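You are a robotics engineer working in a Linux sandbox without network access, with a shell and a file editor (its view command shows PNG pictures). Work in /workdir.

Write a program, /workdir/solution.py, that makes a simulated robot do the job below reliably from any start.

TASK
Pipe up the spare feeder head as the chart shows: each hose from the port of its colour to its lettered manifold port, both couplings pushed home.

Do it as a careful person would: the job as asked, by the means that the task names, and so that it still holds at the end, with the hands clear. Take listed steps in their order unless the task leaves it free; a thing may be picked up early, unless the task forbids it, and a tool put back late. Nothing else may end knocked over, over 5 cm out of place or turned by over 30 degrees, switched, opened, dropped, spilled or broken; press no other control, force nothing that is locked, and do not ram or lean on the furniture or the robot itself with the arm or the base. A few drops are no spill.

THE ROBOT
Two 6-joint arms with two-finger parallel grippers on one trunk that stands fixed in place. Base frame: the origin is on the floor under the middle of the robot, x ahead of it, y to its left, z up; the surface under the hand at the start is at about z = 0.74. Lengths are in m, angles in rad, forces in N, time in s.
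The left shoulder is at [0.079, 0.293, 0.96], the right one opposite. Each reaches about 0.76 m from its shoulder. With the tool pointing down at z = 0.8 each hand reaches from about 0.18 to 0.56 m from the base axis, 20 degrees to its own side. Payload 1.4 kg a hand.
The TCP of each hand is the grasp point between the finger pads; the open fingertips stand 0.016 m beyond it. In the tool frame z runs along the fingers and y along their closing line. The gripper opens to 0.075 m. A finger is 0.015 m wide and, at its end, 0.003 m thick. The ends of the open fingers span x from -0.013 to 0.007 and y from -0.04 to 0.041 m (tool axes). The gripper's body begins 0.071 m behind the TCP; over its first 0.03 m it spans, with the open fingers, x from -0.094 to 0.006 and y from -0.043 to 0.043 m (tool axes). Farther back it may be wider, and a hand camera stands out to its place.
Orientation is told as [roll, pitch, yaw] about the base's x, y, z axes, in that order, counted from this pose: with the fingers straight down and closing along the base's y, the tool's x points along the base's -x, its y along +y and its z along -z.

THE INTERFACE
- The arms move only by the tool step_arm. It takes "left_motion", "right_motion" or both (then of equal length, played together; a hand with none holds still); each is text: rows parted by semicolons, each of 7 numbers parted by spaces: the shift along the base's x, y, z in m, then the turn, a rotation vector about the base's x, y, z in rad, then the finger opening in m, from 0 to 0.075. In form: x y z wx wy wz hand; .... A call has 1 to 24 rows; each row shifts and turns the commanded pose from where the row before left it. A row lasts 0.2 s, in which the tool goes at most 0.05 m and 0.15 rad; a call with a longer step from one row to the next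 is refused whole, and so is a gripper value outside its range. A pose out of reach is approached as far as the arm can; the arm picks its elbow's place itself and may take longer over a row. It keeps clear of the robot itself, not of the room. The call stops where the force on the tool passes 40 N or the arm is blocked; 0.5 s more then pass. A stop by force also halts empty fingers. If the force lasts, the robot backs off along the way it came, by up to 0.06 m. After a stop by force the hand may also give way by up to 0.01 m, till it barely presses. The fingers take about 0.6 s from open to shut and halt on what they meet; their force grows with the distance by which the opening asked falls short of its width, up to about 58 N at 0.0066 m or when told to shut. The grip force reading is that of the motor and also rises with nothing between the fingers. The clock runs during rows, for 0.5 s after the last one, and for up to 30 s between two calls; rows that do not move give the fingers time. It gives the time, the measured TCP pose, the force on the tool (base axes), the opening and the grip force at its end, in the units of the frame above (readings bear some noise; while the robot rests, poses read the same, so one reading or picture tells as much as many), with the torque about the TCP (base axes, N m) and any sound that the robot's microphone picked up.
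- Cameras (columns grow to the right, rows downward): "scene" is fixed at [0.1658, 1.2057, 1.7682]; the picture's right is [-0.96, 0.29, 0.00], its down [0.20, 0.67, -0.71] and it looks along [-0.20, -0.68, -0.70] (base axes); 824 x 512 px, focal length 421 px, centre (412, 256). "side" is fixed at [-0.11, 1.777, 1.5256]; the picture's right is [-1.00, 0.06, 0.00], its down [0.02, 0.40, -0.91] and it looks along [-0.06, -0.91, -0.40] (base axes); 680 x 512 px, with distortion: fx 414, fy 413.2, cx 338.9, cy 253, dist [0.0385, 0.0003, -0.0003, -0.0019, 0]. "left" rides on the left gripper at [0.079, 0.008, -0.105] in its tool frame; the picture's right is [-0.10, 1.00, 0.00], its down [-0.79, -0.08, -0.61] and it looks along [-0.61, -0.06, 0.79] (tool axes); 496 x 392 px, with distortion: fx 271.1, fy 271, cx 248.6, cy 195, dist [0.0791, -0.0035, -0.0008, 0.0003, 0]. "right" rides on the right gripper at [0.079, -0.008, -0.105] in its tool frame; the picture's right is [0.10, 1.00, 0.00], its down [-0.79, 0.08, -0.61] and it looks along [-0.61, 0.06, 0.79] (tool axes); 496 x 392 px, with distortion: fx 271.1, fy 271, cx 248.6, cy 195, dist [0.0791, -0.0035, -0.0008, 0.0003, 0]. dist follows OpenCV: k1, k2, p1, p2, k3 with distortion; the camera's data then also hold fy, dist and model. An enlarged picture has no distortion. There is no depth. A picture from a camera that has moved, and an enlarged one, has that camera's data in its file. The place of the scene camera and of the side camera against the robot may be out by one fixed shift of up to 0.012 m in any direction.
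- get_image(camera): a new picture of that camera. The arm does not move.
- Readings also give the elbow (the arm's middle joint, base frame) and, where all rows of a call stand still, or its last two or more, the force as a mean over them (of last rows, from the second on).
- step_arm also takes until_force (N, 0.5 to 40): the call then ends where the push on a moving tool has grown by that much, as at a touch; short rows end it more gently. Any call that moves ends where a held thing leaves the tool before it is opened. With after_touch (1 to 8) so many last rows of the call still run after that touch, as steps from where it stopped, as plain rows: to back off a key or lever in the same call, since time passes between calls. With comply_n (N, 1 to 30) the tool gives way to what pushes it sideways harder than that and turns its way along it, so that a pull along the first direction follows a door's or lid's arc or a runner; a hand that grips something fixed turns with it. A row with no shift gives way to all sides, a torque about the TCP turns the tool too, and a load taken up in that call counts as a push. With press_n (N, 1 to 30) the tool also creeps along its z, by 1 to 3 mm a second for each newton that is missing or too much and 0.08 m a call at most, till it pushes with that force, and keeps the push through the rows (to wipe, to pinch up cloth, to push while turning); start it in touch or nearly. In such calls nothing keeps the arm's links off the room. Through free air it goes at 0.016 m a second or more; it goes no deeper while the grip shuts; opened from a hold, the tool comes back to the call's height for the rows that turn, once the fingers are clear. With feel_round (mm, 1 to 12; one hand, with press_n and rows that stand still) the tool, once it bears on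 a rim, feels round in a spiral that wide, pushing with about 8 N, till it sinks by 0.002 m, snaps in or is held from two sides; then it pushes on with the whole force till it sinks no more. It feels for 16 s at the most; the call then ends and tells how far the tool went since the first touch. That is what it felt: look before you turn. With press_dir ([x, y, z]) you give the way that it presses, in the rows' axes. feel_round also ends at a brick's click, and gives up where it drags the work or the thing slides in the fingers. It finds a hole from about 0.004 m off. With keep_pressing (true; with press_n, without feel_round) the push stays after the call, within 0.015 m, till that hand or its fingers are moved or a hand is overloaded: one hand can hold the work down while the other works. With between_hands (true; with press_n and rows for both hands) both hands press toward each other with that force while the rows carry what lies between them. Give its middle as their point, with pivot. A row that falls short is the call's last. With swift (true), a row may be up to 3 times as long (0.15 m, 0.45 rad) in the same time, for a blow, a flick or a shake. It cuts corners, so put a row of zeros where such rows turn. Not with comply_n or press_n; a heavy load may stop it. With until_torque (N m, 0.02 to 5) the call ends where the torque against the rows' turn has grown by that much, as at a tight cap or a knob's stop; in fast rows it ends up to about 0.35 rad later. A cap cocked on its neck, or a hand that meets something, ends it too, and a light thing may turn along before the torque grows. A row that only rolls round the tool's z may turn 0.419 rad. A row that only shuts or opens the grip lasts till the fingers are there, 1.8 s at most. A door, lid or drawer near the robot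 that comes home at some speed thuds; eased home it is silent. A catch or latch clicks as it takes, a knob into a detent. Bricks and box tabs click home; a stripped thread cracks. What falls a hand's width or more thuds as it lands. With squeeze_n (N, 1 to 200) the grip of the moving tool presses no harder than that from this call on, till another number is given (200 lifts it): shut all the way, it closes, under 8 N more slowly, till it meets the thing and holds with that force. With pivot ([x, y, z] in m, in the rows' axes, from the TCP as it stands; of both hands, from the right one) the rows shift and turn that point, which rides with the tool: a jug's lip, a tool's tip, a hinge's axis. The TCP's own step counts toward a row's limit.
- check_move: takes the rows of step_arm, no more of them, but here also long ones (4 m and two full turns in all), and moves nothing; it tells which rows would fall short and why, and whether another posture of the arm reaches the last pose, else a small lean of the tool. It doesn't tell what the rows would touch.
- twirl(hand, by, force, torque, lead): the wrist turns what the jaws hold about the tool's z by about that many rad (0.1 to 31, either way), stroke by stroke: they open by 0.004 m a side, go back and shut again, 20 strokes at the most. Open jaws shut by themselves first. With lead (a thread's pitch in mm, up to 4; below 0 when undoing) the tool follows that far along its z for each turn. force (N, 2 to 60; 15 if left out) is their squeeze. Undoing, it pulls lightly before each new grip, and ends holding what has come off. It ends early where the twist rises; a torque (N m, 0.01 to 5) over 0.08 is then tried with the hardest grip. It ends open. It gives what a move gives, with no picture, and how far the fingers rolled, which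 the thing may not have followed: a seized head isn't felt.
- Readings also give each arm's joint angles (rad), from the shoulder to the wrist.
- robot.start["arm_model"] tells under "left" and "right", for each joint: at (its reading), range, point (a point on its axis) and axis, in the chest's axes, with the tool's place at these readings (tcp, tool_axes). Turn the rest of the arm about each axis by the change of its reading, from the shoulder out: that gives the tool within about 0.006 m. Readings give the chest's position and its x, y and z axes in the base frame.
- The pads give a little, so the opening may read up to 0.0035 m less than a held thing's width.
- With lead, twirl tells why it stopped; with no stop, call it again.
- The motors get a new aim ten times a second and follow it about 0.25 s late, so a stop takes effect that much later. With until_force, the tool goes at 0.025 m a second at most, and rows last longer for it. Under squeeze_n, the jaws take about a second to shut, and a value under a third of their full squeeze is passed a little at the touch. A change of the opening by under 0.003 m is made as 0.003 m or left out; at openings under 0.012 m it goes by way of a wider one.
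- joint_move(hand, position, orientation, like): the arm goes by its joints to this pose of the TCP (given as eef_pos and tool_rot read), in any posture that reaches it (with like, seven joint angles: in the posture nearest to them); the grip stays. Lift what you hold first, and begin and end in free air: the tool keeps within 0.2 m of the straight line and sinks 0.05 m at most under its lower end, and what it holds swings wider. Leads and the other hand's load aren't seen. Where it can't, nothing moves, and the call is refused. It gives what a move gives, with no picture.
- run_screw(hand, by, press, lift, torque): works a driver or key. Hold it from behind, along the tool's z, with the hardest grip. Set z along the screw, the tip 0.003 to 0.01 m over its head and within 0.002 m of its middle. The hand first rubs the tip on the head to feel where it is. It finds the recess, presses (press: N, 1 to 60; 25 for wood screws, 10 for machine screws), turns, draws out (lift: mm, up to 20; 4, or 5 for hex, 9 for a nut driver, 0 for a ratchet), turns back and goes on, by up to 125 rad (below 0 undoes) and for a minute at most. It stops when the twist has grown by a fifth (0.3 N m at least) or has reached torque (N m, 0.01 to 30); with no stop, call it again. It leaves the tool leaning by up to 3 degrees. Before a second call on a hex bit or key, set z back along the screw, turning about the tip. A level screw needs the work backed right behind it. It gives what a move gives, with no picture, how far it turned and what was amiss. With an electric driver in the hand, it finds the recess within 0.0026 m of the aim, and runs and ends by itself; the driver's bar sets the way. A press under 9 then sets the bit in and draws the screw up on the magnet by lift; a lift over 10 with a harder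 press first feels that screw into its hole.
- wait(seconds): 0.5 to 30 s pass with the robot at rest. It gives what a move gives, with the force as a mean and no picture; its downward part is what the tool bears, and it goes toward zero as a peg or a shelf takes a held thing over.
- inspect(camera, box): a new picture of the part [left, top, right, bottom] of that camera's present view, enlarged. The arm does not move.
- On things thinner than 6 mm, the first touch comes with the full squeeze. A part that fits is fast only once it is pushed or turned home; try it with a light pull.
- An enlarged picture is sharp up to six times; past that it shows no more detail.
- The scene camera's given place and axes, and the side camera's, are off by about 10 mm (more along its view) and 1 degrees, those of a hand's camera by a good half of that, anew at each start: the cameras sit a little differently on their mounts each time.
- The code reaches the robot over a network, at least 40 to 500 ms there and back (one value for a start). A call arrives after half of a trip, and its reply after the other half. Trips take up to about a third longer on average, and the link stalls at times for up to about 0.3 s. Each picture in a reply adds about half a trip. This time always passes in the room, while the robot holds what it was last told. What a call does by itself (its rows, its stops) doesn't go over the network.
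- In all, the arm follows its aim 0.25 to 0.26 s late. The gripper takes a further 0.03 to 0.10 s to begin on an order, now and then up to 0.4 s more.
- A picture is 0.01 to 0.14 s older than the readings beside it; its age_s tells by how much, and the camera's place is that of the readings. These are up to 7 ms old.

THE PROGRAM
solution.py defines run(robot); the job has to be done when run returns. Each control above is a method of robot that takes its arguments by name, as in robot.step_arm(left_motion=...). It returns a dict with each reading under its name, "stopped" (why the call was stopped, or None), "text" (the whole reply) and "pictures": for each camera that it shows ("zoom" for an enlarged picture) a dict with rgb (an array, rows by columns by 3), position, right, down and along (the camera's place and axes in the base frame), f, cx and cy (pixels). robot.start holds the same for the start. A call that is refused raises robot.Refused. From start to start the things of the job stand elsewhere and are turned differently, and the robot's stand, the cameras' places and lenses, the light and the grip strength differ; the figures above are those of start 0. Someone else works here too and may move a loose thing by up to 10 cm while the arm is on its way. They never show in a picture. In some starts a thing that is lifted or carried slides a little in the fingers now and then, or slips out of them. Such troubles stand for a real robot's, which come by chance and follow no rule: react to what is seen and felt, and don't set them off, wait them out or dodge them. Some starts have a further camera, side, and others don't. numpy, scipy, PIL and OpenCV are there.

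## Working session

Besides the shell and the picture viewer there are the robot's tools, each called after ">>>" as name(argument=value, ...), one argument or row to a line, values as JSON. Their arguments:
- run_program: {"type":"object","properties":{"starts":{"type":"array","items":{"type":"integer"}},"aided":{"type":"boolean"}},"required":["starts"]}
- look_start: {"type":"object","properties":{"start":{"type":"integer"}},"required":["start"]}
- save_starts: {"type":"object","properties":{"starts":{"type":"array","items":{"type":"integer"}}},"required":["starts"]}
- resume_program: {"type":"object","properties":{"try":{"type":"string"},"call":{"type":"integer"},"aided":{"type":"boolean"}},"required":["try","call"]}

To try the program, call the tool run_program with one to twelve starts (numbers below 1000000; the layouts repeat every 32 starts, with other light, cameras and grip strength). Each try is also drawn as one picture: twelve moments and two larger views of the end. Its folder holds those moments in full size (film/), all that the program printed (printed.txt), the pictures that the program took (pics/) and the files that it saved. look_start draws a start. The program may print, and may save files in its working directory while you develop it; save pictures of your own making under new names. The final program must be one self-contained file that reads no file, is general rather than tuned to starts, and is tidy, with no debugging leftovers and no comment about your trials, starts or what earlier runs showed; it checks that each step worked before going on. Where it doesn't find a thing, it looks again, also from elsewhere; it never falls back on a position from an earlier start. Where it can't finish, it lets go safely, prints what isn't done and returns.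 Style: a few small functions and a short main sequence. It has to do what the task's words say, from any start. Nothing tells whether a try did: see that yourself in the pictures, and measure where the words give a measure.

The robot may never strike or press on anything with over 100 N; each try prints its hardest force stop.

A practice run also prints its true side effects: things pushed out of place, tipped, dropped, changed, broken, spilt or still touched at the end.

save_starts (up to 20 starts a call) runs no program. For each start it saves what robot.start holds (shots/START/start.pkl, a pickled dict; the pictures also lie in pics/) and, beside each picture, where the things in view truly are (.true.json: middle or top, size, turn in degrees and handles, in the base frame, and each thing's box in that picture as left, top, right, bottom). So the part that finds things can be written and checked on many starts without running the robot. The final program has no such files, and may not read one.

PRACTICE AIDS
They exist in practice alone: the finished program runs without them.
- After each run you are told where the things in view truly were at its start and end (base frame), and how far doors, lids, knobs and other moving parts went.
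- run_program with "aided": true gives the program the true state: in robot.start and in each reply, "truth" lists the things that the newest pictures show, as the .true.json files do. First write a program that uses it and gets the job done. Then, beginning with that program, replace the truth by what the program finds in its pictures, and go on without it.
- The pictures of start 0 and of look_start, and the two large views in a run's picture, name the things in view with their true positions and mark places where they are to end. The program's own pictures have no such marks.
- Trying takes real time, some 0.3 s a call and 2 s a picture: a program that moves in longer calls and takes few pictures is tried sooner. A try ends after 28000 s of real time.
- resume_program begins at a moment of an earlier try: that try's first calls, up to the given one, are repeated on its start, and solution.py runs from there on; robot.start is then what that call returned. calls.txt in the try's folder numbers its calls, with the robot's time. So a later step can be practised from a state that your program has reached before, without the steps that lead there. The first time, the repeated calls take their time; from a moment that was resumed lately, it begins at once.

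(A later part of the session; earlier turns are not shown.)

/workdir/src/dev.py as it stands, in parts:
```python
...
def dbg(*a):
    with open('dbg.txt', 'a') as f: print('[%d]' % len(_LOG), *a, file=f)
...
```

```bash
cd /workdir && cat src/p3_fit.py src/p4_see.py
```

```text
# ---------------------------------------------------------------- shapes, and fitting them to pictures

# A coupling's frame has its origin in the shoulder that meets the port, and x along the stem.
STEM, BODY, FERRULE, HALF_WIDTH = 0.014, 0.028, 0.008, 0.008
HOSE_LENGTH, HOSE_RADIUS = 0.43, 0.0033
FRONT = about(AHEAD, np.arange(22.5, 360, 45)) @ LEFT * HALF_WIDTH / 0.924
REAR = FRONT - AHEAD * BODY

# Boxes in the head's frame: the base plate, the port blocks, and the gauge and nozzles on them.
HEAD_BOXES = np.array([[[-0.006, -0.255, -0.04], [0.07, 0.21, -0.032]], [[0, -0.25, -0.04], [0.05, 0.205, 0.026]],
                       [[0.04, -0.021, -0.04], [0.066, 0.021, 0.053]]]
                      + [[[0.02, y - 0.014, -0.04], [0.06, y + 0.014, 0.053]] for y in PORT_Y[COLOURED]])
PLUGGED_BOX = np.array([[-0.05, -0.01, -0.01], [0, 0.01, 0.01]])


def finger_corners(width):
    """The corners of each finger at this opening, in tool axes."""
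    side = np.array([[x, width / 2 + y, z] for x, thick, z in (
        (0.007, 0.003, 0.015), (-0.005, 0.003, 0.015), (0.007, 0.028, -0.058), (-0.086, 0.028, -0.058)) for y in (0, thick)])
    return np.array([side, side * [1, -1, 1]])


def pieces(corners, parts):
    """A line through these corners, cut into short pieces: (start, end) for each."""
    corners = np.asarray(corners, float)
    steps = np.linspace(0, len(corners) - 1, (len(corners) - 1) * parts + 1)
    points = np.transpose([np.interp(steps, np.arange(len(corners)), column) for column in corners.T])
    return np.stack([points[:-1], points[1:]], axis=1)


def arc(x, radius, half_angle, count):
    """Pieces of a circle round the x axis, to both sides of its top."""
    return pieces(AHEAD * x + about(AHEAD, np.linspace(-half_angle, half_angle, count + 1)) @ UP * radius, 1)


HELD_EDGES = np.concatenate([pieces(FRONT[:4], 4), pieces(REAR[:4], 4), pieces(REAR[4:6], 3), pieces(REAR[6:], 3),
                             pieces([FRONT[1], REAR[1]], 3), pieces([FRONT[2], REAR[2]], 3),
                             arc(-BODY, 0.0055, 80, 6), arc(-BODY - FERRULE, 0.0045, 100, 8)])
PORT_EDGES = np.concatenate([arc(0, 0.0075, 150, 16), arc(0, 0.0044, 180, 16)])


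def outline(shot, coupling):
    """The edges of a coupling's body that stand out against what is behind it."""
    corners = np.vstack([FRONT, REAR])
    hull = cv2.convexHull(np.float32(shot.pixels(place(coupling, corners))), returnPoints=False).ravel()
    return np.concatenate([pieces(ends, 1 + int(np.linalg.norm(ends[1] - ends[0]) / 0.005))
                           for ends in corners[np.c_[hull, np.roll(hull, 1)]]])


def fit_edges(shot, pose, edges, spread, image=None):
    """Shift and turn a pose, by about spread (mm, degrees), till its edges lie on the picture's; and how well they do."""
    image = np.sqrt(shot.rgb) if image is None else image
    spread = np.r_[np.divide(spread[:3], 1000), np.radians(spread[3:])] + 1e-7
    random, reach, total = np.random.default_rng(0), 90, np.zeros(6)
    for scale in (1.0, 0.25):
        def middles(six):
            return shot.pixels(place(pose @ nudge(total + six), edges.mean(axis=1)))
        ends = shot.pixels(place(pose @ nudge(total), edges))
        normals = unit(ends[:, 1] - ends[:, 0] + 1e-9)[:, ::-1] * [1, -1]
        slopes = np.array([((middles(1e-4 * step) - middles(0 * step)) * normals).sum(axis=1) / 1e-4 for step in np.eye(6)])
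        across = np.arange(-reach, reach + 1)[:, None] * normals[:, None]
        profiles = np.mean([cv2.remap(image, np.float32(across + (ends[:, :1] * (1 - t) + ends[:, 1:] * t)), None,
                                      cv2.INTER_LINEAR, borderMode=cv2.BORDER_REPLICATE)
                            for t in np.linspace(0.1, 0.9, 7)], axis=0).reshape(len(edges), 2 * reach + 1, -1)
        contrast = np.linalg.norm(gaussian_filter1d(profiles, 1.3, axis=1, order=1), axis=2)
        contrast = contrast / (contrast + 0.25)
        tries = random.normal(size=(8000, 6)) * spread * scale
        for blur in np.geomspace(3 * scale + 0.5, 0.5, 12):
            at = np.clip(tries @ slopes + reach, 0, 2 * reach) + np.arange(len(edges)) * (2 * reach + 1)
            flat = gaussian_filter1d(contrast, blur, axis=1).ravel()
            fits = np.interp(at, np.arange(len(flat)), flat).mean(axis=1)
            order = np.argsort(0.002 * (((total + tries) / spread) ** 2).sum(axis=1) - fits)
            best, fit = tries[order[0]], fits[order[0]]
            one, two, three = tries[order[random.integers(60, size=(3, 800))]]
            tries = np.vstack([tries[order[:60]], one + 0.5 * (two - three)])
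        total = total + best
    return pose @ nudge(total), fit


# ---------------------------------------------------------------- what lies on the bench

# A loose end of a hose: the coupling's pose, and points 6 mm apart along the hose from there.
End = namedtuple("End", "coupling hose")

# Points round the middle of a lying coupling in mm, and how much its colour counts at them.
FLANKS = combinations([-9, -3, 3, 9], [-5.5, 5.5], [0])
SURROUND = [(combinations([-12, -4, 4, 12], [-15, 15], [0]), -0.4), (combinations([28, 33], [-5, 0, 5], [0]), -0.5),
            (combinations([-28, -33], [-8, 8], [0]), -0.5), (combinations([-29, -33, -37], [0], [0]), 0.3)]


def fill_hull(image, points, value):
    cv2.fillConvexPoly(image, cv2.convexHull(np.int32(np.rint(np.clip(points, -9999, 9999)))), value)


class Bench:
    """The bench from above, each part as it was last seen."""
    STEP, CORNER = 0.0015, np.array([0.14, -0.50])
    POINTS = grid(np.arange(0.14, 0.82, STEP), np.arange(-0.50, 0.82, STEP)) + UP * (BENCH + 0.006)

    def __init__(self, head):
        self.head, self.plugged = head, set()
        self.image, self.known = np.ones(self.POINTS.shape, np.float32), np.zeros(self.POINTS.shape[:2], bool)

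    @property
    def boxes(self):
        return [*HEAD_BOXES, *(PLUGGED_BOX + LEFT * PORT_Y[index] for index in self.plugged)]

    def cells(self, points):
        return ((np.asarray(points)[..., :2] - self.CORNER) / self.STEP)[..., ::-1]

    def at(self, layer, points):
        cells = self.cells(points)
        return map_coordinates(layer, [cells[..., 1], cells[..., 0]], order=1)

    def visible(self, shot):
        """Where the picture shows the bench steeply enough, past the fingers and the head."""
        free = np.ones(shot.rgb.shape[:2], np.float32)
        for finger in finger_corners(shot.width):
            fill_hull(free, shot.pixels(place(shot.tool, finger)), 0)
        free[int(shot.pixels(place(shot.tool, [0.007, 0, -0.058]))[1]):] = 0
        seen = (shot.sample(self.POINTS, cv2.erode(free, np.ones((9, 9)))) > 0.99) & (unit(shot.eye - self.POINTS)[..., 2] > 0.5)
        seen = np.uint8(seen)
        for box in self.boxes:
            corners = place(self.head, combinations(*box.T))
            stretch = (shot.eye[2] - self.POINTS[0, 0, 2]) / np.maximum(shot.eye[2] - corners[:, 2:], 0.01)
            fill_hull(seen, self.cells(shot.eye + (corners - shot.eye) * stretch), 0)
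        return cv2.erode(seen, np.ones((5, 5))) > 0

    def see(self, shot):
        self.shot, self.seen = shot, self.visible(shot)
        self.image[self.seen] = (shot.sample(self.POINTS) / bench_colour(shot))[self.seen]
        self.known |= self.seen
        self.sort_out()

    def sort_out(self):
        """Tell the bare bench from small things on it and from large ones, which may be tall."""
        light, chroma = light_and_chroma(self.image)
        self.ground = cv2.medianBlur(np.uint8(np.clip(light * 100, 1, 255)), 41) / np.float32(100)
        solid = (light > 1.27) | (light < 0.6) | (abs(chroma) > 0.35)
        crowded = cv2.blur(np.float32(solid), (35, 35)) > 0.12 + 0.6 * cv2.blur(np.float32(self.known), (35, 35))
        large = cv2.dilate(cv2.erode(np.uint8(crowded & self.known), np.ones((7, 7))), np.ones((25, 25)))
        self.open = cv2.dilate(large, np.ones((9, 9))) == 0
        self.tall = np.float32(large * (self.POINTS[..., 0] > 0.28))
        self.clutter = np.float32((light > 1.3 * self.ground) | (light < 0.6) | (abs(chroma) > 0.33))

    def taken(self):
        """Where not to lay anything: on other things, before the plugged ports, and on what hasn't been seen."""
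        x, y, _ = np.moveaxis(seen_from(self.head, self.POINTS), -1, 0)
        plugged = PORT_Y[list(self.plugged)]
        piped = (abs(x + 0.08) < 0.08) & (y > min(plugged, default=1) - 0.005) & (y < max(plugged, default=-1) + 0.005)
        return cv2.blur(np.float32(self.clutter + self.tall + 0.2 * piped + 0.05 * ~self.known), (7, 7))

    def layer(self, colour):
        return share(colour, self.image, self.ground) * self.open

    def strands(self, colour):
        """The layer of a colour without patches that are too wide for a hose."""
        layer = self.layer(colour)
        return layer * (cv2.dilate(cv2.erode(layer, np.uint8(disc(6.5))), np.uint8(disc(10))) < 0.4)

    def forget(self, colour):
        self.image[cv2.dilate(self.layer(colour), np.ones((7, 7))) > 0.3] = 1
        self.sort_out()

    def where(self, colour):
        """The place round which most of this colour was seen."""
        amount = cv2.GaussianBlur(np.float32(self.strands(colour) > 0.5), (0, 0), 50, borderType=cv2.BORDER_CONSTANT)
        return self.POINTS[np.unravel_index(amount.argmax(), amount.shape)]

    def ends(self, colour, least=4.5):
        """The loose ends of this colour that show at least this clearly in the latest picture."""
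        layer, strands, found = self.layer(colour), self.strands(colour), []
        thick = cv2.erode(cv2.morphologyEx(layer * self.seen, cv2.MORPH_CLOSE, np.uint8(disc(3.5))), np.uint8(disc(3.5)))
        tries = combinations(*[np.arange(-0.012, 0.013, 0.002)] * 2, [0], np.arange(0, 360, 10))
        while thick.max() > 0.5:
            row, col = np.unravel_index(thick.argmax(), thick.shape)
            cv2.circle(thick, (int(col), int(row)), 10, 0, -1)
            poses = frame(self.POINTS[row, col] + tries[:, :3], about(UP, tries[:, 3]))
            scores = self.at(layer, place(poses, FLANKS / 1000)).reshape(-1, 4, 2).min(axis=2).mean(axis=1)
            scores += sum(weight * self.at(layer, place(poses, points / 1000)).mean(axis=1) for points, weight in SURROUND)
            if scores.max() > 0.7:
                pose = poses[scores.argmax()] @ frame([BODY / 2, 0, BENCH + HALF_WIDTH - self.POINTS[0, 0, 2]])
                pose, fit = self.refine(colour, pose)
                options = [End(way, self.follow(strands, way)) for way in (pose, pose @ frame(-AHEAD * BODY, about(UP, 180)))]
                end = max(options, key=lambda option: self.at(layer, option.hose[:8]).sum())
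                dbg('cand', colour, end.coupling[:2, 3], heading(end.coupling[:, 0]).round(), scores.max().round(2), fit.round(2), [len(o.hose) for o in options])
                clarity = scores.max() + 5 * fit + 0.02 * min(len(end.hose), 15)
                if len(end.hose) > 4 and clarity > least:
                    found.append((clarity, end))
        ends = []
        for _, end in sorted(found, key=lambda entry: -entry[0]):
            if all(np.linalg.norm(middle(end.coupling) - middle(other.coupling)) > 0.016 for other in ends):
                ends.append(end)
        return ends

    def stretches(self, colour):
        """A long stretch of this hose, as an end from each side, for when its couplings don't show."""
        layer = self.strands(colour)
        lines = cv2.blur(layer, (3, 3)) * self.seen * cv2.GaussianBlur(layer, (0, 0), 25) * (cv2.blur(layer, (11, 11)) < 0.55)
        seeds = frame(self.POINTS[np.unravel_index(lines.argmax(), lines.shape)], about(UP, np.arange(0, 180, 10)))
        seed = seeds[self.at(layer, place(seeds, np.outer(np.linspace(-0.015, 0.015, 11), AHEAD))).sum(axis=1).argmax()]
        ahead = frame([BODY + FERRULE, 0, BENCH + HALF_WIDTH - seed[2, 3]])
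        one, other = (self.follow(layer, seed @ frame(axes=about(UP, way)) @ ahead) for way in (0, 180))
        hose = np.vstack([one[::-1], other[1:]])
        if len(hose) < 25 or self.at(layer, hose).mean() < 0.6:
            return []
        return [End(frame(way[0], about(UP, heading(way[0] - way[6]))), way[6:]) for way in (hose, hose[::-1])]

    def hose_near(self, colour, site):
        """Where the hose that was expected at this site lies in the latest picture; nothing if it isn't there."""
        layer = self.strands(colour) * self.seen
        aside, yaw = combinations(np.arange(-0.025, 0.026, 0.001), np.arange(-40, 41, 5)).T
        poses = site @ frame(aside[:, None] * LEFT, about(UP, yaw))
        across = self.at(layer, place(poses, combinations([-12, -6, 0, 6, 12], [-9, -3, 0, 3, 9], [0]) / 1000))
        scores = across.reshape(-1, 5, 5).mean(axis=1) @ [-0.3, 0.3, 0.4, 0.3, -0.3] - 5 * abs(aside)
        return [poses[scores.argmax()]] if scores.max() > 0.35 else []

    def refine(self, colour, coupling):
        image = 6 * share(colour, self.shot.rgb / bench_colour(self.shot), self.at(self.ground, middle(coupling)[None])[0])
        centred = frame(AHEAD * BODY / 2)
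        edges = place(centred, outline(self.shot, coupling))
        pose, fit = fit_edges(self.shot, coupling @ np.linalg.inv(centred), edges, [3, 2, 0, 0, 0, 6], image)
        return pose @ centred, fit

    def follow(self, layer, coupling):
        """Points 6 mm apart along the hose that leaves this coupling."""
        paths = place(coupling, [[[-BODY - FERRULE, 0, HOSE_RADIUS - HALF_WIDTH]]])
        yaws, scores, bends = heading(-coupling[None, :, 0]), np.zeros(1), np.arange(-36, 37, 3)
        best_score, best = 0, paths[0]
        while paths.shape[1] < HOSE_LENGTH / 0.006 and scores[0] > best_score - 2:
            yaws = yaws[:, None] + bends
            steps = paths[:, -1:] + 0.006 * about(UP, yaws) @ AHEAD
            scores = scores[:, None] + self.at(layer, steps) - 0.3 - (bends / 52) ** 2
            kept = np.unravel_index(np.argsort(-scores, axis=None)[:60], scores.shape)
            paths, yaws, scores = np.hstack([paths[kept[0]], steps[kept][:, None]]), yaws[kept], scores[kept]
            if scores[0] > best_score:
                best_score, best = scores[0], paths[0]
        return best


def middle(coupling):
    return place(coupling, -AHEAD * BODY / 2)
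```

```bash
cd /workdir && cat src/p5_grasp.py src/dev.py; cat exp.py; cat sm.py; cat mm.py; cat fl.sh; cat cl.py
```

```text
# ---------------------------------------------------------------- where and how to take hold

# A place to take hold of: its pose, with x toward the coupling's tip; how far behind the shoulder it is; the side to
# which the hose curls behind it (1 is left); and the coupling's pose in its frame.
Site = namedtuple("Site", "pose behind side coupling")
Grasp = namedtuple("Grasp", "cost arm site tool plugs")
GRIP_BEHIND, PLUG_TILT, NEAR_END, LEG = 0.0245, 30, 0.08, 0.2


def curl(end, bulk):
    """The side to which a hose curls behind this end; bulk holds the points where its colour shows."""
    yaws = np.unwrap(np.radians(heading(end.hose[4:] - end.hose[:-4])))
    if abs(yaws[-1] - yaws[0]) > 1.5:
        return np.sign(yaws[0] - yaws[-1])
    x, y, _ = seen_from(end.coupling, bulk).T
    return 1 if y[(abs(x + 0.12) < 0.15) & (abs(y) < 0.2)].sum() > 0 else -1


def grip_site(coupling, side):
    """The site on a coupling's body, far enough back for the fingers to stay clear of the port."""
    ahead = frame(AHEAD * (GRIP_BEHIND + 0.004))
    return Site(coupling @ np.linalg.inv(ahead), GRIP_BEHIND, side, ahead)


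def sites_of(end, side):
    """Sites on an end's coupling and along its hose."""
    sites = [grip_site(end.coupling, side)]
    for i in range(3, min(len(end.hose) - 2, 40), 3):
        pose = frame(end.hose[i], about(UP, heading(end.hose[i - 2] - end.hose[i + 2])))
        behind = BODY + FERRULE + 0.006 * i
        straight = frame([behind, 0, HALF_WIDTH - HOSE_RADIUS])
        sites.append(Site(pose, behind, side, straight if behind < LEG else np.linalg.inv(pose) @ end.coupling))
    return sites


def radius_and_opening(site):
    return (HALF_WIDTH, 0.034) if site.behind < BODY else (HOSE_RADIUS, 0.024)


def tool_on(radius, yaw=0, tilt=PLUG_TILT, lean=0):
    """The tool's pose in a site's frame, with the lowest corner of the shut fingertips on the bench."""
    depth = (radius - (radius + 0.003) * abs(np.sin(np.radians(lean)))) / np.cos(np.radians(lean))
    return (frame(axes=about(AHEAD, lean)) @ frame(-np.multiply.outer(depth, UP), hand_axes(yaw, tilt))
            @ frame([-0.0065, 0, -0.015]))


HOLD = frame(-AHEAD * GRIP_BEHIND) @ tool_on(HALF_WIDTH)


def hold_of(grasp):
    """The tool's pose in the coupling's frame."""
    return np.linalg.inv(grasp.site.pose @ grasp.site.coupling) @ grasp.tool


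def hand_points(width):
    """Points on the fingers, the gripper's body and the camera, in tool axes."""
    tips, roots = np.split(finger_corners(width), 2, axis=1)
    return np.vstack([np.linspace(tips, roots, 8).reshape(-1, 3),
                      combinations(np.linspace(-0.094, 0.006, 5), np.linspace(-0.06, 0.06, 6), [-0.06, -0.1]),
                      CAMERA + combinations(*[[-0.025, 0, 0.025]] * 3)])


def off_head(bench, points):
    """How far these points are from the head and the couplings in it."""
    local = seen_from(bench.head, points)
    return np.min([np.maximum(low - local, local - high).max(axis=-1) for low, high in bench.boxes], axis=0)


def clearance(bench, tools, width):
    """How far the hand stays from the head and from tall things, at each of these poses."""
    points = place(tools, hand_points(width))
    floor = np.where(bench.at(bench.tall, points) > 0.5, 0.085, np.where(hand_points(width)[:, 2] < -0.05, 0.012, -1))
    return np.minimum(off_head(bench, points), points[..., 2] - BENCH - floor).min(axis=-1)


def clutter_beside(bench, site):
    """How much lies where the fingers come down on both sides of a site; a hose across it counts about 1."""
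    radius, width = radius_and_opening(site)
    sides = np.outer([-1, 1], np.linspace(radius + 0.005, width / 2 + 0.004, 4)).ravel()
    beside = combinations(np.arange(-0.008, 5 * radius, 0.003), sides, [0])
    return min(bench.at(bench.clutter, place(site.pose, beside)).sum() / 20, 1.5)


def best_grasp(bench, arms, sites, sides, failed=()):
    """The grasp that leaves the least to do; best of all is one with which the left arm can plug an end of these sides."""
    grasps = []
    for site in sites:
        radius, width = radius_and_opening(site)
        backward, skew, tilt, lean = combinations([0, 1], [0] if site.behind < BODY else [-20, 0, 20],
                                                  [0, 15, PLUG_TILT, 38], [-24, -12, 0, 12, 24]).T
        tools = site.pose @ tool_on(radius, 180 * backward + skew, tilt, lean)
        room = clearance(bench, tools, width)
        costs = (1.2 * clutter_beside(bench, site) + 0.001 * lean ** 2 + 0.01 * abs(skew) + 0.003 * abs(tilt - PLUG_TILT)
                 + 0.5 * backward * (site.behind < LEG) + 0.6 * np.clip(1 - room / 0.012, 0, 1)
                 + 0.8 * repeats(site.pose[:3, 3], failed, 0.025))
        detour = 1 + max(0.3 * (site.side not in sides), min(7 * (site.behind - NEAR_END), 0.7))
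        fit_to_plug = (site.behind < BODY and site.side in sides) & (backward == 0) & (tilt == PLUG_TILT) & (abs(lean) < 20)
        for arm in arms:
            plugs = fit_to_plug & (arm.side == "left")
            grasps += [Grasp(costs[i] + detour * (not plugs[i]) + 0.1 * (arm.side == "right"), arm, site, tools[i], plugs[i])
                       for i in np.flatnonzero((room > 0.002) & arm.reaches(shifted(tools, UP * -0.008)))]
    return min(grasps, key=lambda grasp: grasp.cost, default=None)


# ---------------------------------------------------------------- where and how to lay a hose down

def along_hose(site, near, far):
    """A value between the one for a hold near the coupling and the one for a hold on the bend."""
    part = np.clip((site.behind - 0.06) / 0.16, 0, 1)
    return (1 - part) * np.array(near) + part * np.array(far)


def aloft(arm, point, height, axes):
    """A pose at this height over a point, with these axes or with the fingers raised as far as that takes."""
    outward = hand_axes(heading(point - arm.points[0]), 0)
    poses = frame([*point[:2], BENCH + height], np.vstack([axes @ about(-LEFT, np.arange(0, 50, 15)),
                                                           outward @ about(-LEFT, np.arange(45, 91, 15))]))
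    return poses[np.r_[arm.reaches(poses[:-1]), True].argmax()]


def descent(grasp, coupling, spread):
    """Poses that bring the held end down to this pose so that the hanging end lands well to the side of it."""
    site, tool = grasp.site, coupling @ hold_of(grasp)
    # Ahead of the last pose and aside of it, height, and how far the fingers are raised and turned outward.
    near = [(0.085, 0.14 + 0.1 * spread, 0.44, 36, 25 * spread),
            (0.035 - 0.06 * spread, 0.08 + 0.12 * spread, 0.28, 20, 25 * spread),
            (-0.015 - 0.025 * spread, 0.02 * spread, 0.07, 0, 0)]
    far = [(0.2, 0.02, 0.3, 0, 0), (0.1, 0.01, 0.17, 0, 0), (0.02, 0, 0.05, 0, 0)]
    return [aloft(grasp.arm, tool[:3, 3] + coupling[:3, :3] @ [x, site.side * y, 0], height,
                  about(UP, site.side * yaw) @ tool[:3, :3] @ about(-LEFT, rise))
            for x, y, height, rise, yaw in along_hose(site, near, far)]


def taken_round(bench, couplings, margin):
    """How far the place of each of these couplings is taken, with this margin all round."""
    patch = combinations(np.linspace(-0.035 - margin, 0.015 + margin, 9), np.linspace(-margin, margin, 9), [0])
    points = place(couplings, patch)
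    return (bench.at(bench.taken(), points) + (off_head(bench, points) < 0.005) + (points[..., 0] < 0.26)).mean(axis=-1)


def repeats(points, tried, within):
    """How many of the tried points lie near each of these."""
    return sum(np.linalg.norm(points - point, axis=-1) < within for point in tried)


def landing(bench, port, side, tried):
    """Where the other end of a hose should land as one end goes to this port: a cost, the spread, and the pose."""
    spreads = np.array([0.5, 0.75, 1.0])
    offsets = np.c_[-0.06 - 0.04 * spreads, side * (0.125 + 0.075 * spreads), np.full(3, HALF_WIDTH - PORT_HEIGHT)]
    spots = port @ frame(offsets, about(UP, side * 45))
    costs = taken_round(bench, spots, 0.04) + 0.1 * abs(spreads - 0.8) + 0.08 * repeats(spots[:, :3, 3], tried, 0.01)
    return costs.min(), spreads[costs.argmin()], spots[costs.argmin()]


def spot_costs(bench, grasp, plugger, spots, wanted, tried):
    """How ill suited these spots are for the held end, if the plugging arm is then to take an end at the wanted poses."""
    tools = spots @ hold_of(grasp)
    awkward = sum(~plugger.reaches(wanted @ frame(AHEAD * 0.01, about(UP, yaw)) @ HOLD) for yaw in (-25, 0, 25))
    return (4 * taken_round(bench, wanted, 0.035) + taken_round(bench, spots, 0.02) + 0.4 * awkward
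            + 0.5 * (clearance(bench, wanted @ HOLD, 0.034) < 0.015)
            + 3 * (clearance(bench, tools, 0.034) < 0.01) + 3 * ~grasp.arm.reaches(tools)
            + 0.4 * repeats(spots[:, :3, 3], tried, 0.045))


def spots_on_bench(head, xs, ys, yaws):
    """Poses of a lying coupling, given in the head's frame."""
    x, y, z, yaw = combinations(xs, ys, [HALF_WIDTH - PORT_HEIGHT], yaws).T
    return head @ frame(np.c_[x, y, z], about(UP, yaw))


def spot_for_hose(bench, grasp, plugger, sides, tried):
    """Where to lay the held end of a loose hose, and where the end to be plugged first will then lie."""
    site = grasp.site
    spots = spots_on_bench(bench.head, np.arange(-0.14, 0.08, 0.03), np.arange(-0.44, 0.3, 0.03), np.arange(-75, 76, 15))
    aside, yaw = site.side * along_hose(site, [0.15, 35], [0.04, 0])
    other = spots @ frame([-0.01, aside, 0], about(UP, yaw))
    wanted = spots if site.side in sides else other
    covered = place(spots, combinations(np.linspace(-0.2, 0.03, 16), np.linspace(-0.15, 1.15, 10) * aside, [0]))
    astray = ((off_head(bench, covered) < 0.005) | (bench.at(bench.tall, covered) > 0.5) | (covered[..., 0] < 0.22)
              | (seen_from(bench.head, covered)[..., 1] > 0.36))
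    costs = (spot_costs(bench, grasp, plugger, spots, wanted, tried) + 6 * astray.mean(axis=1)
             + bench.at(bench.clutter, covered).mean(axis=1) + 2 * (other[:, 0, 3] < 0.3) + 0.002 * abs(heading(wanted[..., 0])))
    dbg('spot', seen_from(bench.head, spots[costs.argmin(), :3, 3]).round(2), heading(spots[costs.argmin(), :, 0]).round(), costs.min().round(2))
    return spots[costs.argmin()], wanted[costs.argmin()]


def spot_for_end(bench, grasp, plugger, port, side, tried):
    """Where to lay the held end of a hose, to this side of the port that its other end is in."""
    spots = spots_on_bench(port, np.arange(-0.16, -0.04, 0.02), side * np.arange(0.06, 0.23, 0.02), np.arange(-75, 76, 15))
    turned = abs(heading(spots[..., 0]) - 200 * seen_from(port, spots[:, :3, 3])[:, 1])
    costs = spot_costs(bench, grasp, plugger, spots, spots, tried) + 0.005 * turned
    dbg('spot', seen_from(bench.head, spots[costs.argmin(), :3, 3]).round(2), heading(spots[costs.argmin(), :, 0]).round(), costs.min().round(2))
    return spots[costs.argmin()]


# ================= DEV ONLY
import pickle as _pk, time as _tm, traceback as _tb, os as _os
np.set_printoptions(precision=4, suppress=True, linewidth=200)
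_LOG = []
_CAP = 700
_LAST = {}
def dbg(*a):
    with open('dbg.txt', 'a') as f: print('[%d]' % len(_LOG), *a, file=f)
def _unpack(y):
    x = dict(y); x['pictures'] = {c: {**p, 'rgb': cv2.imdecode(np.frombuffer(p['png'], np.uint8), 1)} for c, p in y.get('pictures', {}).items()}
    return x
def _pack(x):
    y = dict(x); y['pictures'] = {c: {**{a: b for a, b in p.items() if a != 'rgb'}, 'png': cv2.imencode('.png', np.ascontiguousarray(p['rgb']))[1].tobytes()} for c, p in x.get('pictures', {}).items()}
    return y
class _Rec:
    def __init__(s, r):
        s._r = r; s.start = r.start; s.Refused = r.Refused; s.old = []
        if r.start.get('time', 1) > 0.01:
            name, n = open('/workdir/replay.txt').read().split()
            st, L = _pk.load(open('/workdir/runs/%s/log.pkl' % name, 'rb'))
            s.start = _unpack(st); s.old = L[:int(n)]
            dbg('replay', name, n, r.start.get('time'), s.old[-1][2].get('time'))
        _LAST.update(s.start)
    def __getattr__(s, n):
        def call(**k):
            if len(_LOG) >= _CAP: raise RuntimeError('dev cap')
            if len(_LOG) < len(s.old):
                e = s.old[len(_LOG)]
                if e[0] != n: raise RuntimeError('replay diverged at %d: %s vs %s' % (len(_LOG) + 1, e[0], n))
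                if e[1] != k: dbg('replay args differ')
                _LOG.append(e); x = _unpack(e[2])
            else:
                x = getattr(s._r, n)(**k); _LOG.append((n, k, _pack(x)))
            _LAST.update(x); return x
        return call
_run = run
def run(robot):
    r = _Rec(robot); t = _tm.time(); c = _tm.process_time()
    try: _run(r)
    except Exception: dbg(_tb.format_exc()); print(_tb.format_exc()[-600:])
    finally:
        _pk.dump((_pack(r.start), _LOG), open('log.pkl', 'wb'))
        dbg('real %.0f cpu %.0f' % (_tm.time() - t, _tm.process_time() - c))
def desc(g):
    if g is None: return None
    l = np.linalg.inv(g.site.pose) @ g.tool
    return '%s c%.2f s%.3f %s h%.0f z%s side%+.0f %s' % (g.arm.side[0].upper(), g.cost, g.site.behind, g.site.pose[:2, 3].round(3), heading(g.site.pose[:, 0]), l[:2, 2].round(1), g.site.side, 'PLUG' if g.plugs else '')
def tru(colour=None):
    T = [t for t in _LAST.get('truth') or [] if 'coupling' in t['name'] and colour and colour in t['name']]
    return ' '.join('(%.3f %.3f %.0f h%.0f t%.0f)' % (*t['centre'][:2], t['centre'][2] * 1000 - 740, (t['yaw'] + 270) % 360 - 180, t['tilt']) for t in T)
def tip_truth(port):
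    p = port[:3, 3]
    T = [t for t in _LAST.get('truth') or [] if 'coupling' in t['name'] and t['centre'][2] > 0.77 and abs(t['centre'][1] - p[1]) < 0.022]
    return ' '.join('(%.3f %.3f %.3f h%.0f t%.0f)' % (*t['centre'], (t['yaw'] + 270) % 360 - 180, t['tilt']) for t in T)
"""one-line-per-colour event summary"""
import sys,re,glob
for d in sorted(glob.glob('runs/%s_start*'%sys.argv[1]),key=lambda d:int(d.split('start')[1])):
    if len(sys.argv)>2 and d.split('start')[1] not in sys.argv[2:]: continue
    out='';col=None;last=''
    for l in open(d+'/dbg.txt'):
        m=re.match(r'\[(\d+)\] (\w+)(.*)',l)
        if not m: continue
        n,k,r=m.groups()
        if k=='find':
            c=r.split()[0]
            if c!=col: out+='\n  %s@%s '%(c[0].upper(),n);col=c
            m=re.search(r' ([LR]) c\S+ s0\.(\d+)',r)
            out+=' '+('?' if not m else 'P' if 'PLUG' in r else m[1].lower()+str(int(m[2])))
        elif k=='close' and 'None' in r: out+='~'
        elif k=='bad': out+='x'
        elif k=='sight': out+='.'
        elif k=='push' and 'True' in r: out+='*'
        elif k=='set': out+='v' if 'True' in r[:12] else 'V'
        elif k=='unplugged': out+=' U'
        elif k=='secured':
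            if col!='s': out+='\n  S@%s '%n;col='s'
            out+=r.split()[0]+('' if 'True' in r else '!')
        elif k=='real': out+='  end@%s%s'%(n,r)
    print(d[5:],out)
import sys,lg
from mont import mont
def mm(spec,cols=4,scale=0.7,flip=True,out='v/a.png'):
    I=[];Lb=[]
    for run,calls in spec:
        P=dict(lg.pics(run))
        for c in calls:
            im=lg.img(P[c]);I.append(im[::-1,::-1].copy() if flip else im);Lb.append('%s:%d'%(run.split('start')[-1],c))
    mont(I,out,cols,scale,labels=Lb)
if __name__=='__main__':
    spec=[]
    for a in sys.argv[3:]:
        r,c=a.split(':');spec.append((r,[int(x) for x in c.split(',')]))
    mm(spec,int(sys.argv[1]),float(sys.argv[2]))
#!/bin/sh
# compact log: fl.sh RUN [lo hi]
grep -v -e cand -e " push " -e sighting -e eased -e " down \[" -e "\] at " -e "\] gap" -e chart -e "\] picked" -e "\] close [LR]" -e "\] landings" -e regrip runs/$1/dbg.txt | sed -e 's/np.float64//g' -e 's/ t\(88\|89\|90\|91\|92\))/)/g' -e 's/0\.\([0-9]\)/.\1/g' -e 's/z\[[^]]*\] //' -e 's/side//' -e 's/  */ /g' -e 's/\(find [a-z]*\) \[[^]]*\]/\1/' -e 's/ \(left\|right\) \[[^]]*\]//' -e 's/\[ /[/g' -e 's/\. / /g' | awk -F'[][]' -v lo=${2:-0} -v hi=${3:-9999} '$2>=lo && $2<=hi' | cut -c1-150
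import lg,sys,numpy as np
st,L=lg.load(sys.argv[1]);side=sys.argv[4] if len(sys.argv)>4 else 'left'
for i in range(int(sys.argv[2])-1,int(sys.argv[3])):
    n,k,r=L[i]
    if side+'_eef_pos' not in r: print(i+1,n);continue
    rows=[x for x in k.get(side+'_motion','').split(';') if x]
    tot=np.array([x.split() for x in rows],float)[:,:3].sum(0) if rows else 0
    print(i+1,len(rows),np.round(tot,3),np.round(r[side+'_eef_pos'],3),np.degrees(r[side+'_tool_rot']).round(),np.round(r[side+'_force']),r[side+'_width'],np.round(r[side+'_joint angles'],2)[[0,1,3,4,5,6]],str(r['stopped'] or '')[:60],r.get('heard') or '')
```

```bash
cd /workdir && python sm.py 028; cat /tmp/ds0.txt
```

```text
028_start0 
  R@53  l54v P.v P.* P.*
  W@145  r25v P.v r54~ l90v r54v P.* l72~ ? ? ? Uv P.* P.*
  Y@329  r144v l54v l108v l25v P.* P......v P..*
  B@529  l72v l54x l90v P.* Pv P.*
  G@638  l25v l72v l54v P.  end@700 5295 cpu 137
028_start1 
  R@51  P.* P.*
  W@109  r25v l90v P.v r25v P.* l72~ P~ P~ P.v P.*
  Y@262  r72v P.v P.* P.*
  B@360  l72~ l90v P.* P~ l72v P.*
  G@454  l54v P.* P.*
  S@532 01234567!89
  R@595  ? ? l72V ? l72v P.*
  S@659 0123456!  end@700 4140 cpu 102
028_start3 
  R@51  l270v P.* ? ? ? UV ? ? l108~ l90x l198v P.....v P.v l54v P.* ? ? ? Uv P.* ? ? ? Uv P.*
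  W@356  r25v P.v P..* ? ? ? Uv P.* ? l54~ ? P~ ? ? l54v ? ? P..*
  Y@553  l144v l54v P.v P.v P..* P..  end@700 4892 cpu 132
028_start7 
  R@51  l72v P.* P~ P.*
  W@127  r54v P.v P.v P.* l72v ? P.*
  Y@257  l252v P.* P.*
  B@326  l54v P.* P.*
  G@398  l90v P.* P.*
  S@474 0123456789  end@538 3531 cpu 81
028_start8 
  R@51  P.* P.*
  W@109  r25v P.v P.* P..v P....*
  Y@265  r162v P.v P.v P.v P..v P~ P.* P.v l54v P.v l54v l54v Uv P..V
  B@522  l72v P.* l54v P.v P.*
  G@620  l72v P.* P.v P.v P  end@700 4749 cpu 134
028_start14 
  R@51  P.* P.*
  W@106  r72v l72v P.v P.* l54v P.*
  Y@224  P.* P..*
  B@291  l72v P.* P..*
  G@371  P.* P~ ? ? P.v P.v P.v P.*
  S@486 012!3456789
  R@549  ? l54x l54x l54x l54v P.v Uv P.v P.v P.v l90v P  end@700 4599 cpu 120
028_start15 
  R@53  l144v P..* l72v P.*
  W@147  r90v l54v P.v P.v P.v P..* P.v P......v P......v P......v Px Uv P.* P......v
  Y@645  ? r72v P.v P  end@700 4572 cpu 128
028_start18 
  R@53  l90v Pv P.* P.*
  W@140  r25v P.v P.v P.* P.*
  Y@257  r25v P.v P.v P.v P.* l72x P.v ? l54v l54v l72v UV ? P.v P.v P.*
  B@516  l72v l54v P.v P.v P.* P.*
  G@647  P.* P.v P  end@700 4936 cpu 139
028_start19 
  R@53  l90v P.* P.*
  W@125  r90v Pv P.* P.*
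  Y@214  l90v P.v l90v l54v P.v P.* P...*
  B@386  P.* ? ? P~ ? ? l54v ? ? P~ ? ? l54~ ? ? ? UV l54v P.v P.* P.*
  G@570  l25v P.* l72v ? P.*
  S@658 0123456  end@700 4432 cpu 124
028_start22 
  R@51  l144v P.* P.*
  W@119  r72v l72v l72v l108x P.v P.v P.* P~ l72x P.v P~ P~ Uv P.*
  Y@319  r25v P.* P.*
  B@389  P.* P.v P..*
  G@472  l72v P.* P.v P.*
  S@563 012346789
  W@621  l72~ l54v l54v P.v P.v Uv P.  end@700 4520 cpu 119
028_start26 
  R@51  P.v P.* P..*
  W@138  l72v P.* P..*
  Y@218  l198v Px l54v l25v l54x l72v P.* P.*
  B@353  l72V P.* P.v P.*
  G@438  l108v P.* P.*
  S@516 0123456789  end@580 3944 cpu 90
028_start30 
  R@53  P.* ? ? ? UV ? l90v P.* P.*
  W@166  Pv P.* P.*
  Y@236  r54v P.* P.v P.v P.v P.v P.v UV ? P.v P.* P.*
  B@438  l72v P.* l54v P.*
  G@519  P.* P.*
  S@580 0123456789  end@644 3978 cpu 100
028_start0 70
```

View /workdir/start0/pics/000_scene.png

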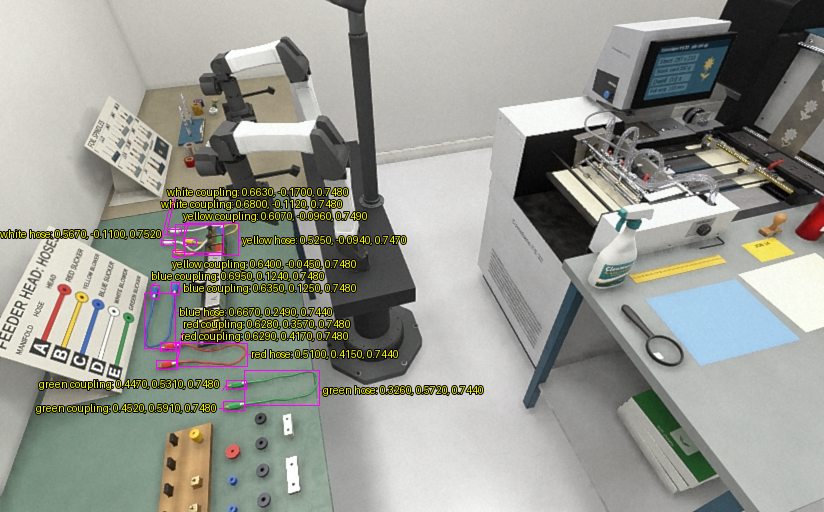

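```bash
cd /workdir && cat > t23.py <<'E'
import re,glob,numpy as np
np.set_printoptions(linewidth=200,suppress=True)
R=[]
for d in sorted(glob.glob('runs/028_start*')):
    prev=''
    for l in open(d+'/dbg.txt'):
        m=re.match(r'\[(\d+)\] (\w+)(.*)',l)
        if not m: continue
        n,k,r=m.groups()
        if k=='sight':
            fit=float(r.split()[1]); h=np.array(re.search(r'\[(.*)\]',r)[1].split(),float)
            R.append((d.split('start')[1],int(n),first,fit,h)); first=False
        if k=='picked': first=True
F=[r for r in R if r[2]]
H=np.array([r[4] for r in F]);fit=np.array([r[3] for r in F])
print(len(F)); print(np.histogram(H[:,0],bins=[-20,-10,-5,0,3,5,7,9,11,13,30]))
print('z',np.histogram(H[:,2],bins=[-20,-5,-2,0,2,4,7,9,30]))
print('pitch',np.histogram(H[:,4],bins=[-40,-17,-10,-5,0,5,9,30]))
for r in F:
    x,_,z,_,p,_=r[4]
    if not(r[3]>.5 and -10<x<11 and z<7 and -17<p<9): print(r)
E
python t23.py
```

```text
186
(array([ 0,  0, 23, 50, 30, 31, 32, 17,  3,  0]), array([-20, -10,  -5,   0,   3,   5,   7,   9,  11,  13,  30]))
z (array([ 14,  33, 111,  18,   4,   5,   1,   0]), array([-20,  -5,  -2,   0,   2,   4,   7,   9,  30]))
pitch (array([ 5,  4,  6, 82, 76, 10,  3]), array([-40, -17, -10,  -5,   0,   5,   9,  30]))
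('14', 421, True, 0.55, array([ 2.1, -0.5,  7.7,  3. ,  0.1,  0.2]))
('14', 604, True, 0.47, array([  0.8,   0.1, -13.3,   9.6, -17.8,  -0.1]))
('15', 289, True, 0.46, array([-4.4, -5.3,  0.3, 27.2, -1. , -0.5]))
('15', 679, True, 0.64, array([11.2, -0.2, -1.8,  0.5,  7.1,  0.4]))
('18', 393, True, 0.45, array([  7.8,   2.6,  -8.3, -20.1,  -8. ,   1.5]))
('18', 455, True, 0.62, array([12.7,  0.1, -7.1, -2.9,  1.1,  0.1]))
('18', 477, True, 0.53, array([ 7.9, -1.9, -0.9, 15.6, 11.6,  1.4]))
('18', 559, True, 0.53, array([ -0.9,  -0. , -13.3,   8.9, -18. ,   0.7]))
('22', 186, True, 0.44, array([ -3.3,  -0.9,  -9.6,   6.1, -18.2,   1.1]))
('22', 266, True, 0.48, array([ 6.1, -0.2, -7.8,  1.8, -5. ,  0.8]))
('22', 430, True, 0.39, array([  4.9,   2.4,  -2.6, -28. ,   7.5,   2. ]))
('26', 407, True, 0.39, array([  5.7,   1.8,  -1. , -24.1,   9. ,   2.5]))
('3', 212, True, 0.54, array([ -0.3,  -0.5, -13.7,  -3.3, -18.5,   1.1]))
('3', 621, True, 0.63, array([11.1,  0.1, -2.1, -3.5,  1.9,  0. ]))
('30', 374, True, 0.55, array([ 8.1,  0.5, -1.5, -3.2, 11.1,  0.4]))
('8', 441, True, 0.56, array([ -0.1,  -0.3, -13.2,  -5.4, -20.1,   1.4]))
```

```bash
cd /workdir && ./fl.sh 028_start3 51 560; grep -h spread runs/028_start*/dbg.txt | awk '{print $3}' | sort | uniq -c
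```

```text
[51] find red L c1.70 s.270 [.556 .436] h116 +1 (.632 .388 8 h39) (.670 .342 8 h39)
[57] spot [-.05 .25 -.03] 28.0 .06
[61] set down True .0047 None (.431 .434 9 h40) (.487 .437 9 h56)
[65] find red L c.52 s.025 [.431 .417] h40 -1 PLUG (.431 .434 9 h40) (.487 .437 8 h55)
[71] spread .75 [.3911 .0768]
[77] sight fit .68 hold [-.1 .1 -2.6 -.3 -4.1 .7]
[94] find red None (.467 .262 40 h0) (.532 .150 33 h30 t17)
[96] find red None (.467 .262 40 h0) (.532 .150 33 h30 t17)
[98] find red None (.467 .262 40 h0) (.532 .150 33 h30 t17)
[102] unplugged .0158 pop None
[102] spot [-.08 .16 -.03] 13.0 .14
[103] set down False .0 stopped in row 22 (left hand): the held thing left the tool; the commanded pose is now the measured (.686 .174 9 h-100) (.584 
[107] find red None (.688 .187 15 h4 t59) (.593 .069 9 h-24 t86)
[109] find red None (.688 .187 15 h4 t59) (.593 .069 9 h-24 t86)
[111] find red L c1.74 s.108 [.666 .252] h-48 +1 (.688 .187 15 h4 t59) (.593 .069 9 h-24 t86)
[113] close None
[115] find red L c1.62 s.090 [.665 .196] h-87 -1 (.688 .187 15 h4 t59) (.593 .069 9 h-24 t86)
[122] bad width .0 None
[126] find red L c2.22 s.198 [.585 .272] h20 -1 (.686 .175 17 h-6 t56) (.594 .069 9 h-25 t86)
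[132] spot [.01 .28 -.03] -2.0 .0
[136] set down True .0047 None (.443 .396 12 h31 t68) (.351 .266 8 h-1)
[140] find red L c.01 s.025 [.429 .381] h42 +1 PLUG (.430 .397 12 h23 t68) (.351 .265 8 h0)
[146] spread .75 [.3961 .2092]
[152] sight fit .59 hold [-1.5 1.4 -3 9 4.1 -2.2]
[162] sight fit .53 hold [-.7 1.4 -3.6 8.5 3.7 -1.6]
[172] sight fit .54 hold [-4.6 .2 -7.8 1.2 -7.2 .2]
[182] sight fit .56 hold [-2.8 .6 -6.3 5.1 -3 .5]
[192] sight fit .59 hold [2.6 .5 -8.5 4.5 -2.7 .5]
[192] spot [-.08 .1 -.03] -17.0 .11
[196] set down True .0167 None (.392 .276 21 h-27 t66) (.425 .392 17 h110 t111)
[200] find red L c.09 s.025 [.349 .241] h-90 -1 PLUG (.342 .228 14 h94 t110) (.426 .382 9 h131)
[206] spread 1.0 [.3804 .0585]
[212] sight fit .54 hold [-.3 -.5 -13.7 -3.3 -18.5 1.1]
[212] spot [-.08 -.17 -.03] 28.0 .2
[216] set down True .0164 None (.378 -.007 21 h-148 t113) (.298 -.135 -235 h-16 t47)
[220] find red L c1.04 s.054 [.34 -.078] h55 +1 (.350 -.030 9 h83) (.261 -.080 -266 h-54 t51)
[227] spot [-.08 -.02 -.03] -17.0 .27
[232] set down True .0047 None (.389 .163 16 h-12) (.452 .172 9 h28)
[236] find red L c.01 s.025 [.427 .143] h20 +1 PLUG (.449 .211 13 h5 t67) (.438 .158 8 h26)
[242] spread 1.0 [.3868 .2283]
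[248] sight fit .70 hold [1.7 .2 -1.1 -.6 .1 .7]
[265] find red None (.466 .210 13 h53 t67) (.467 .032 40 h0)
[267] find red None (.466 .210 13 h53 t67) (.467 .032 40 h0)
[269] find red None (.466 .210 13 h53 t67) (.467 .032 40 h0)
[273] unplugged .016 pop None
[273] spot [-.14 .1 -.03] -47.0 .36
[277] set down True .016 None (.507 .388 15 h2 t62) (.332 .281 16 h-46 t86)
[281] find red L c.00 s.025 [.33 .29] h-49 +1 PLUG (.507 .388 14 h2 t62) (.334 .282 9 h-43)
[287] spread .5 [.4054 .1901]
[293] sight fit .70 hold [.7 0 -.7 -.5 1.1 0 ]
[311] find red None (.547 .278 24 h75 t41) (.467 .033 40 h0)
[313] find red None (.547 .278 24 h75 t41) (.467 .033 40 h0)
[315] find red None (.547 .278 24 h75 t41) (.467 .033 40 h0)
[319] unplugged .016 pop None
[319] spot [-.14 -.08 -.03] -47.0 .39
[323] set down True .016 None (.542 .257 32 h27 t28) (.330 .105 19 h-47)
[327] find red L c.00 s.025 [.33 .115] h-50 +1 PLUG (.543 .261 32 h26 t27) (.338 .108 8 h-46)
[333] spread .75 [.3961 .2092]
[339] sight fit .70 hold [2.8 .2 -1.3 -.1 .6 -.1]
[356] find white R c1.10 s.025 [.476 -.293] h-0 +1 (.501 -.219 8 h-2) (.499 -.279 8 h-2)
[362] spot [-.14 -.41 -.03] -62.0 .21
[366] set down True .016 None (.489 -.119 14 h-32) (.326 -.224 14 h-60)
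[372] find white L c.13 s.025 [.323 -.222] h-84 +1 PLUG (.489 -.119 14 h-31) (.324 -.226 8 h-80)
[379] spread .75 [.3997 .3042]
[386] sight fit .55 hold [1.8 .2 .9 .6 2.4 .2]
[386] spot [-.08 .07 -.03] -17.0 .12
[390] set down True .0158 None (.387 .407 8 h9) (.373 .253 18 h-16)
[394] find white L c.00 s.025 [.384 .399] h9 -1 PLUG (.387 .407 8 h9) (.372 .257 8 h-21)
[400] spread .75 [.393 .1268]
[406] sight fit .62 hold [.7 -.3 -1.2 -.4 .1 .9]
[417] sight fit .64 hold [.3 -.1 -1.1 .2 -.4 .6]
[433] find white None (.467 .312 40 h1) (.543 .103 63 h-17 t77)
[435] find white None (.467 .312 40 h1) (.543 .103 63 h-17 t77)
[437] find white None (.467 .312 40 h1) (.543 .103 63 h-17 t77)
[441] unplugged .016 pop None
[441] spot [-.05 .28 -.03] -2.0 .02
[445] set down True .0158 None (.417 .447 15 h0) (.399 .283 8 h-24)
[449] find white L c.00 s.025 [.413 .44 ] h2 -1 PLUG (.417 .446 9 h5) (.399 .283 8 h-24)
[455] spread 1.0 [.3823 .1084]
[461] sight fit .63 hold [.9 .2 -1.4 -.4 -.3 .1]
[478] find white None (.467 .312 40 h0) (.398 .117 8 h-43)
[480] find white L c1.31 s.054 [.372 .138] h-39 +1 (.467 .312 40 h0) (.398 .117 8 h-43)
[482] close None
[484] find white None (.467 .312 40 h0) (.398 .117 8 h-43)
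[486] find white L c1.52 s.025 [.393 .124] h-53 +1 PLUG (.467 .312 40 h0) (.398 .117 8 h-43)
[488] close None
[490] find white None (.467 .312 40 h0) (.398 .117 8 h-43)
[492] find white None (.467 .312 40 h0) (.398 .117 8 h-43)
[494] find white L c2.11 s.054 [.372 .138] h-39 +1 (.467 .312 40 h0) (.398 .117 8 h-43)
[500] spot [-.16 -.08 -.03] -62.0 .56
[501] set down True .0052 None (.467 .312 40 h0) (.348 .089 32 h-60)
[505] find white None (.467 .312 40 h0) (.373 .105 8 h-52)
[507] find white None (.467 .312 40 h0) (.373 .105 8 h-52)
[509] find white L c1.80 s.025 [.366 .113] h-53 +1 PLUG (.467 .312 40 h0) (.373 .105 8 h-52)
[518] sight fit .55 hold [-1.4 .1 -5.2 18.8 -12 -2.3]
[535] sight fit .58 hold [3.6 .2 -1.7 -1.9 .9 .3]
[553] find yellow L c1.45 s.144 [.447 -.135] h-3 -1 (.612 -.104 8 h-35) (.577 -.153 8 h-34)
     11 0.5
     44 0.75
     54 1.0
      3 self.ports[index],
```

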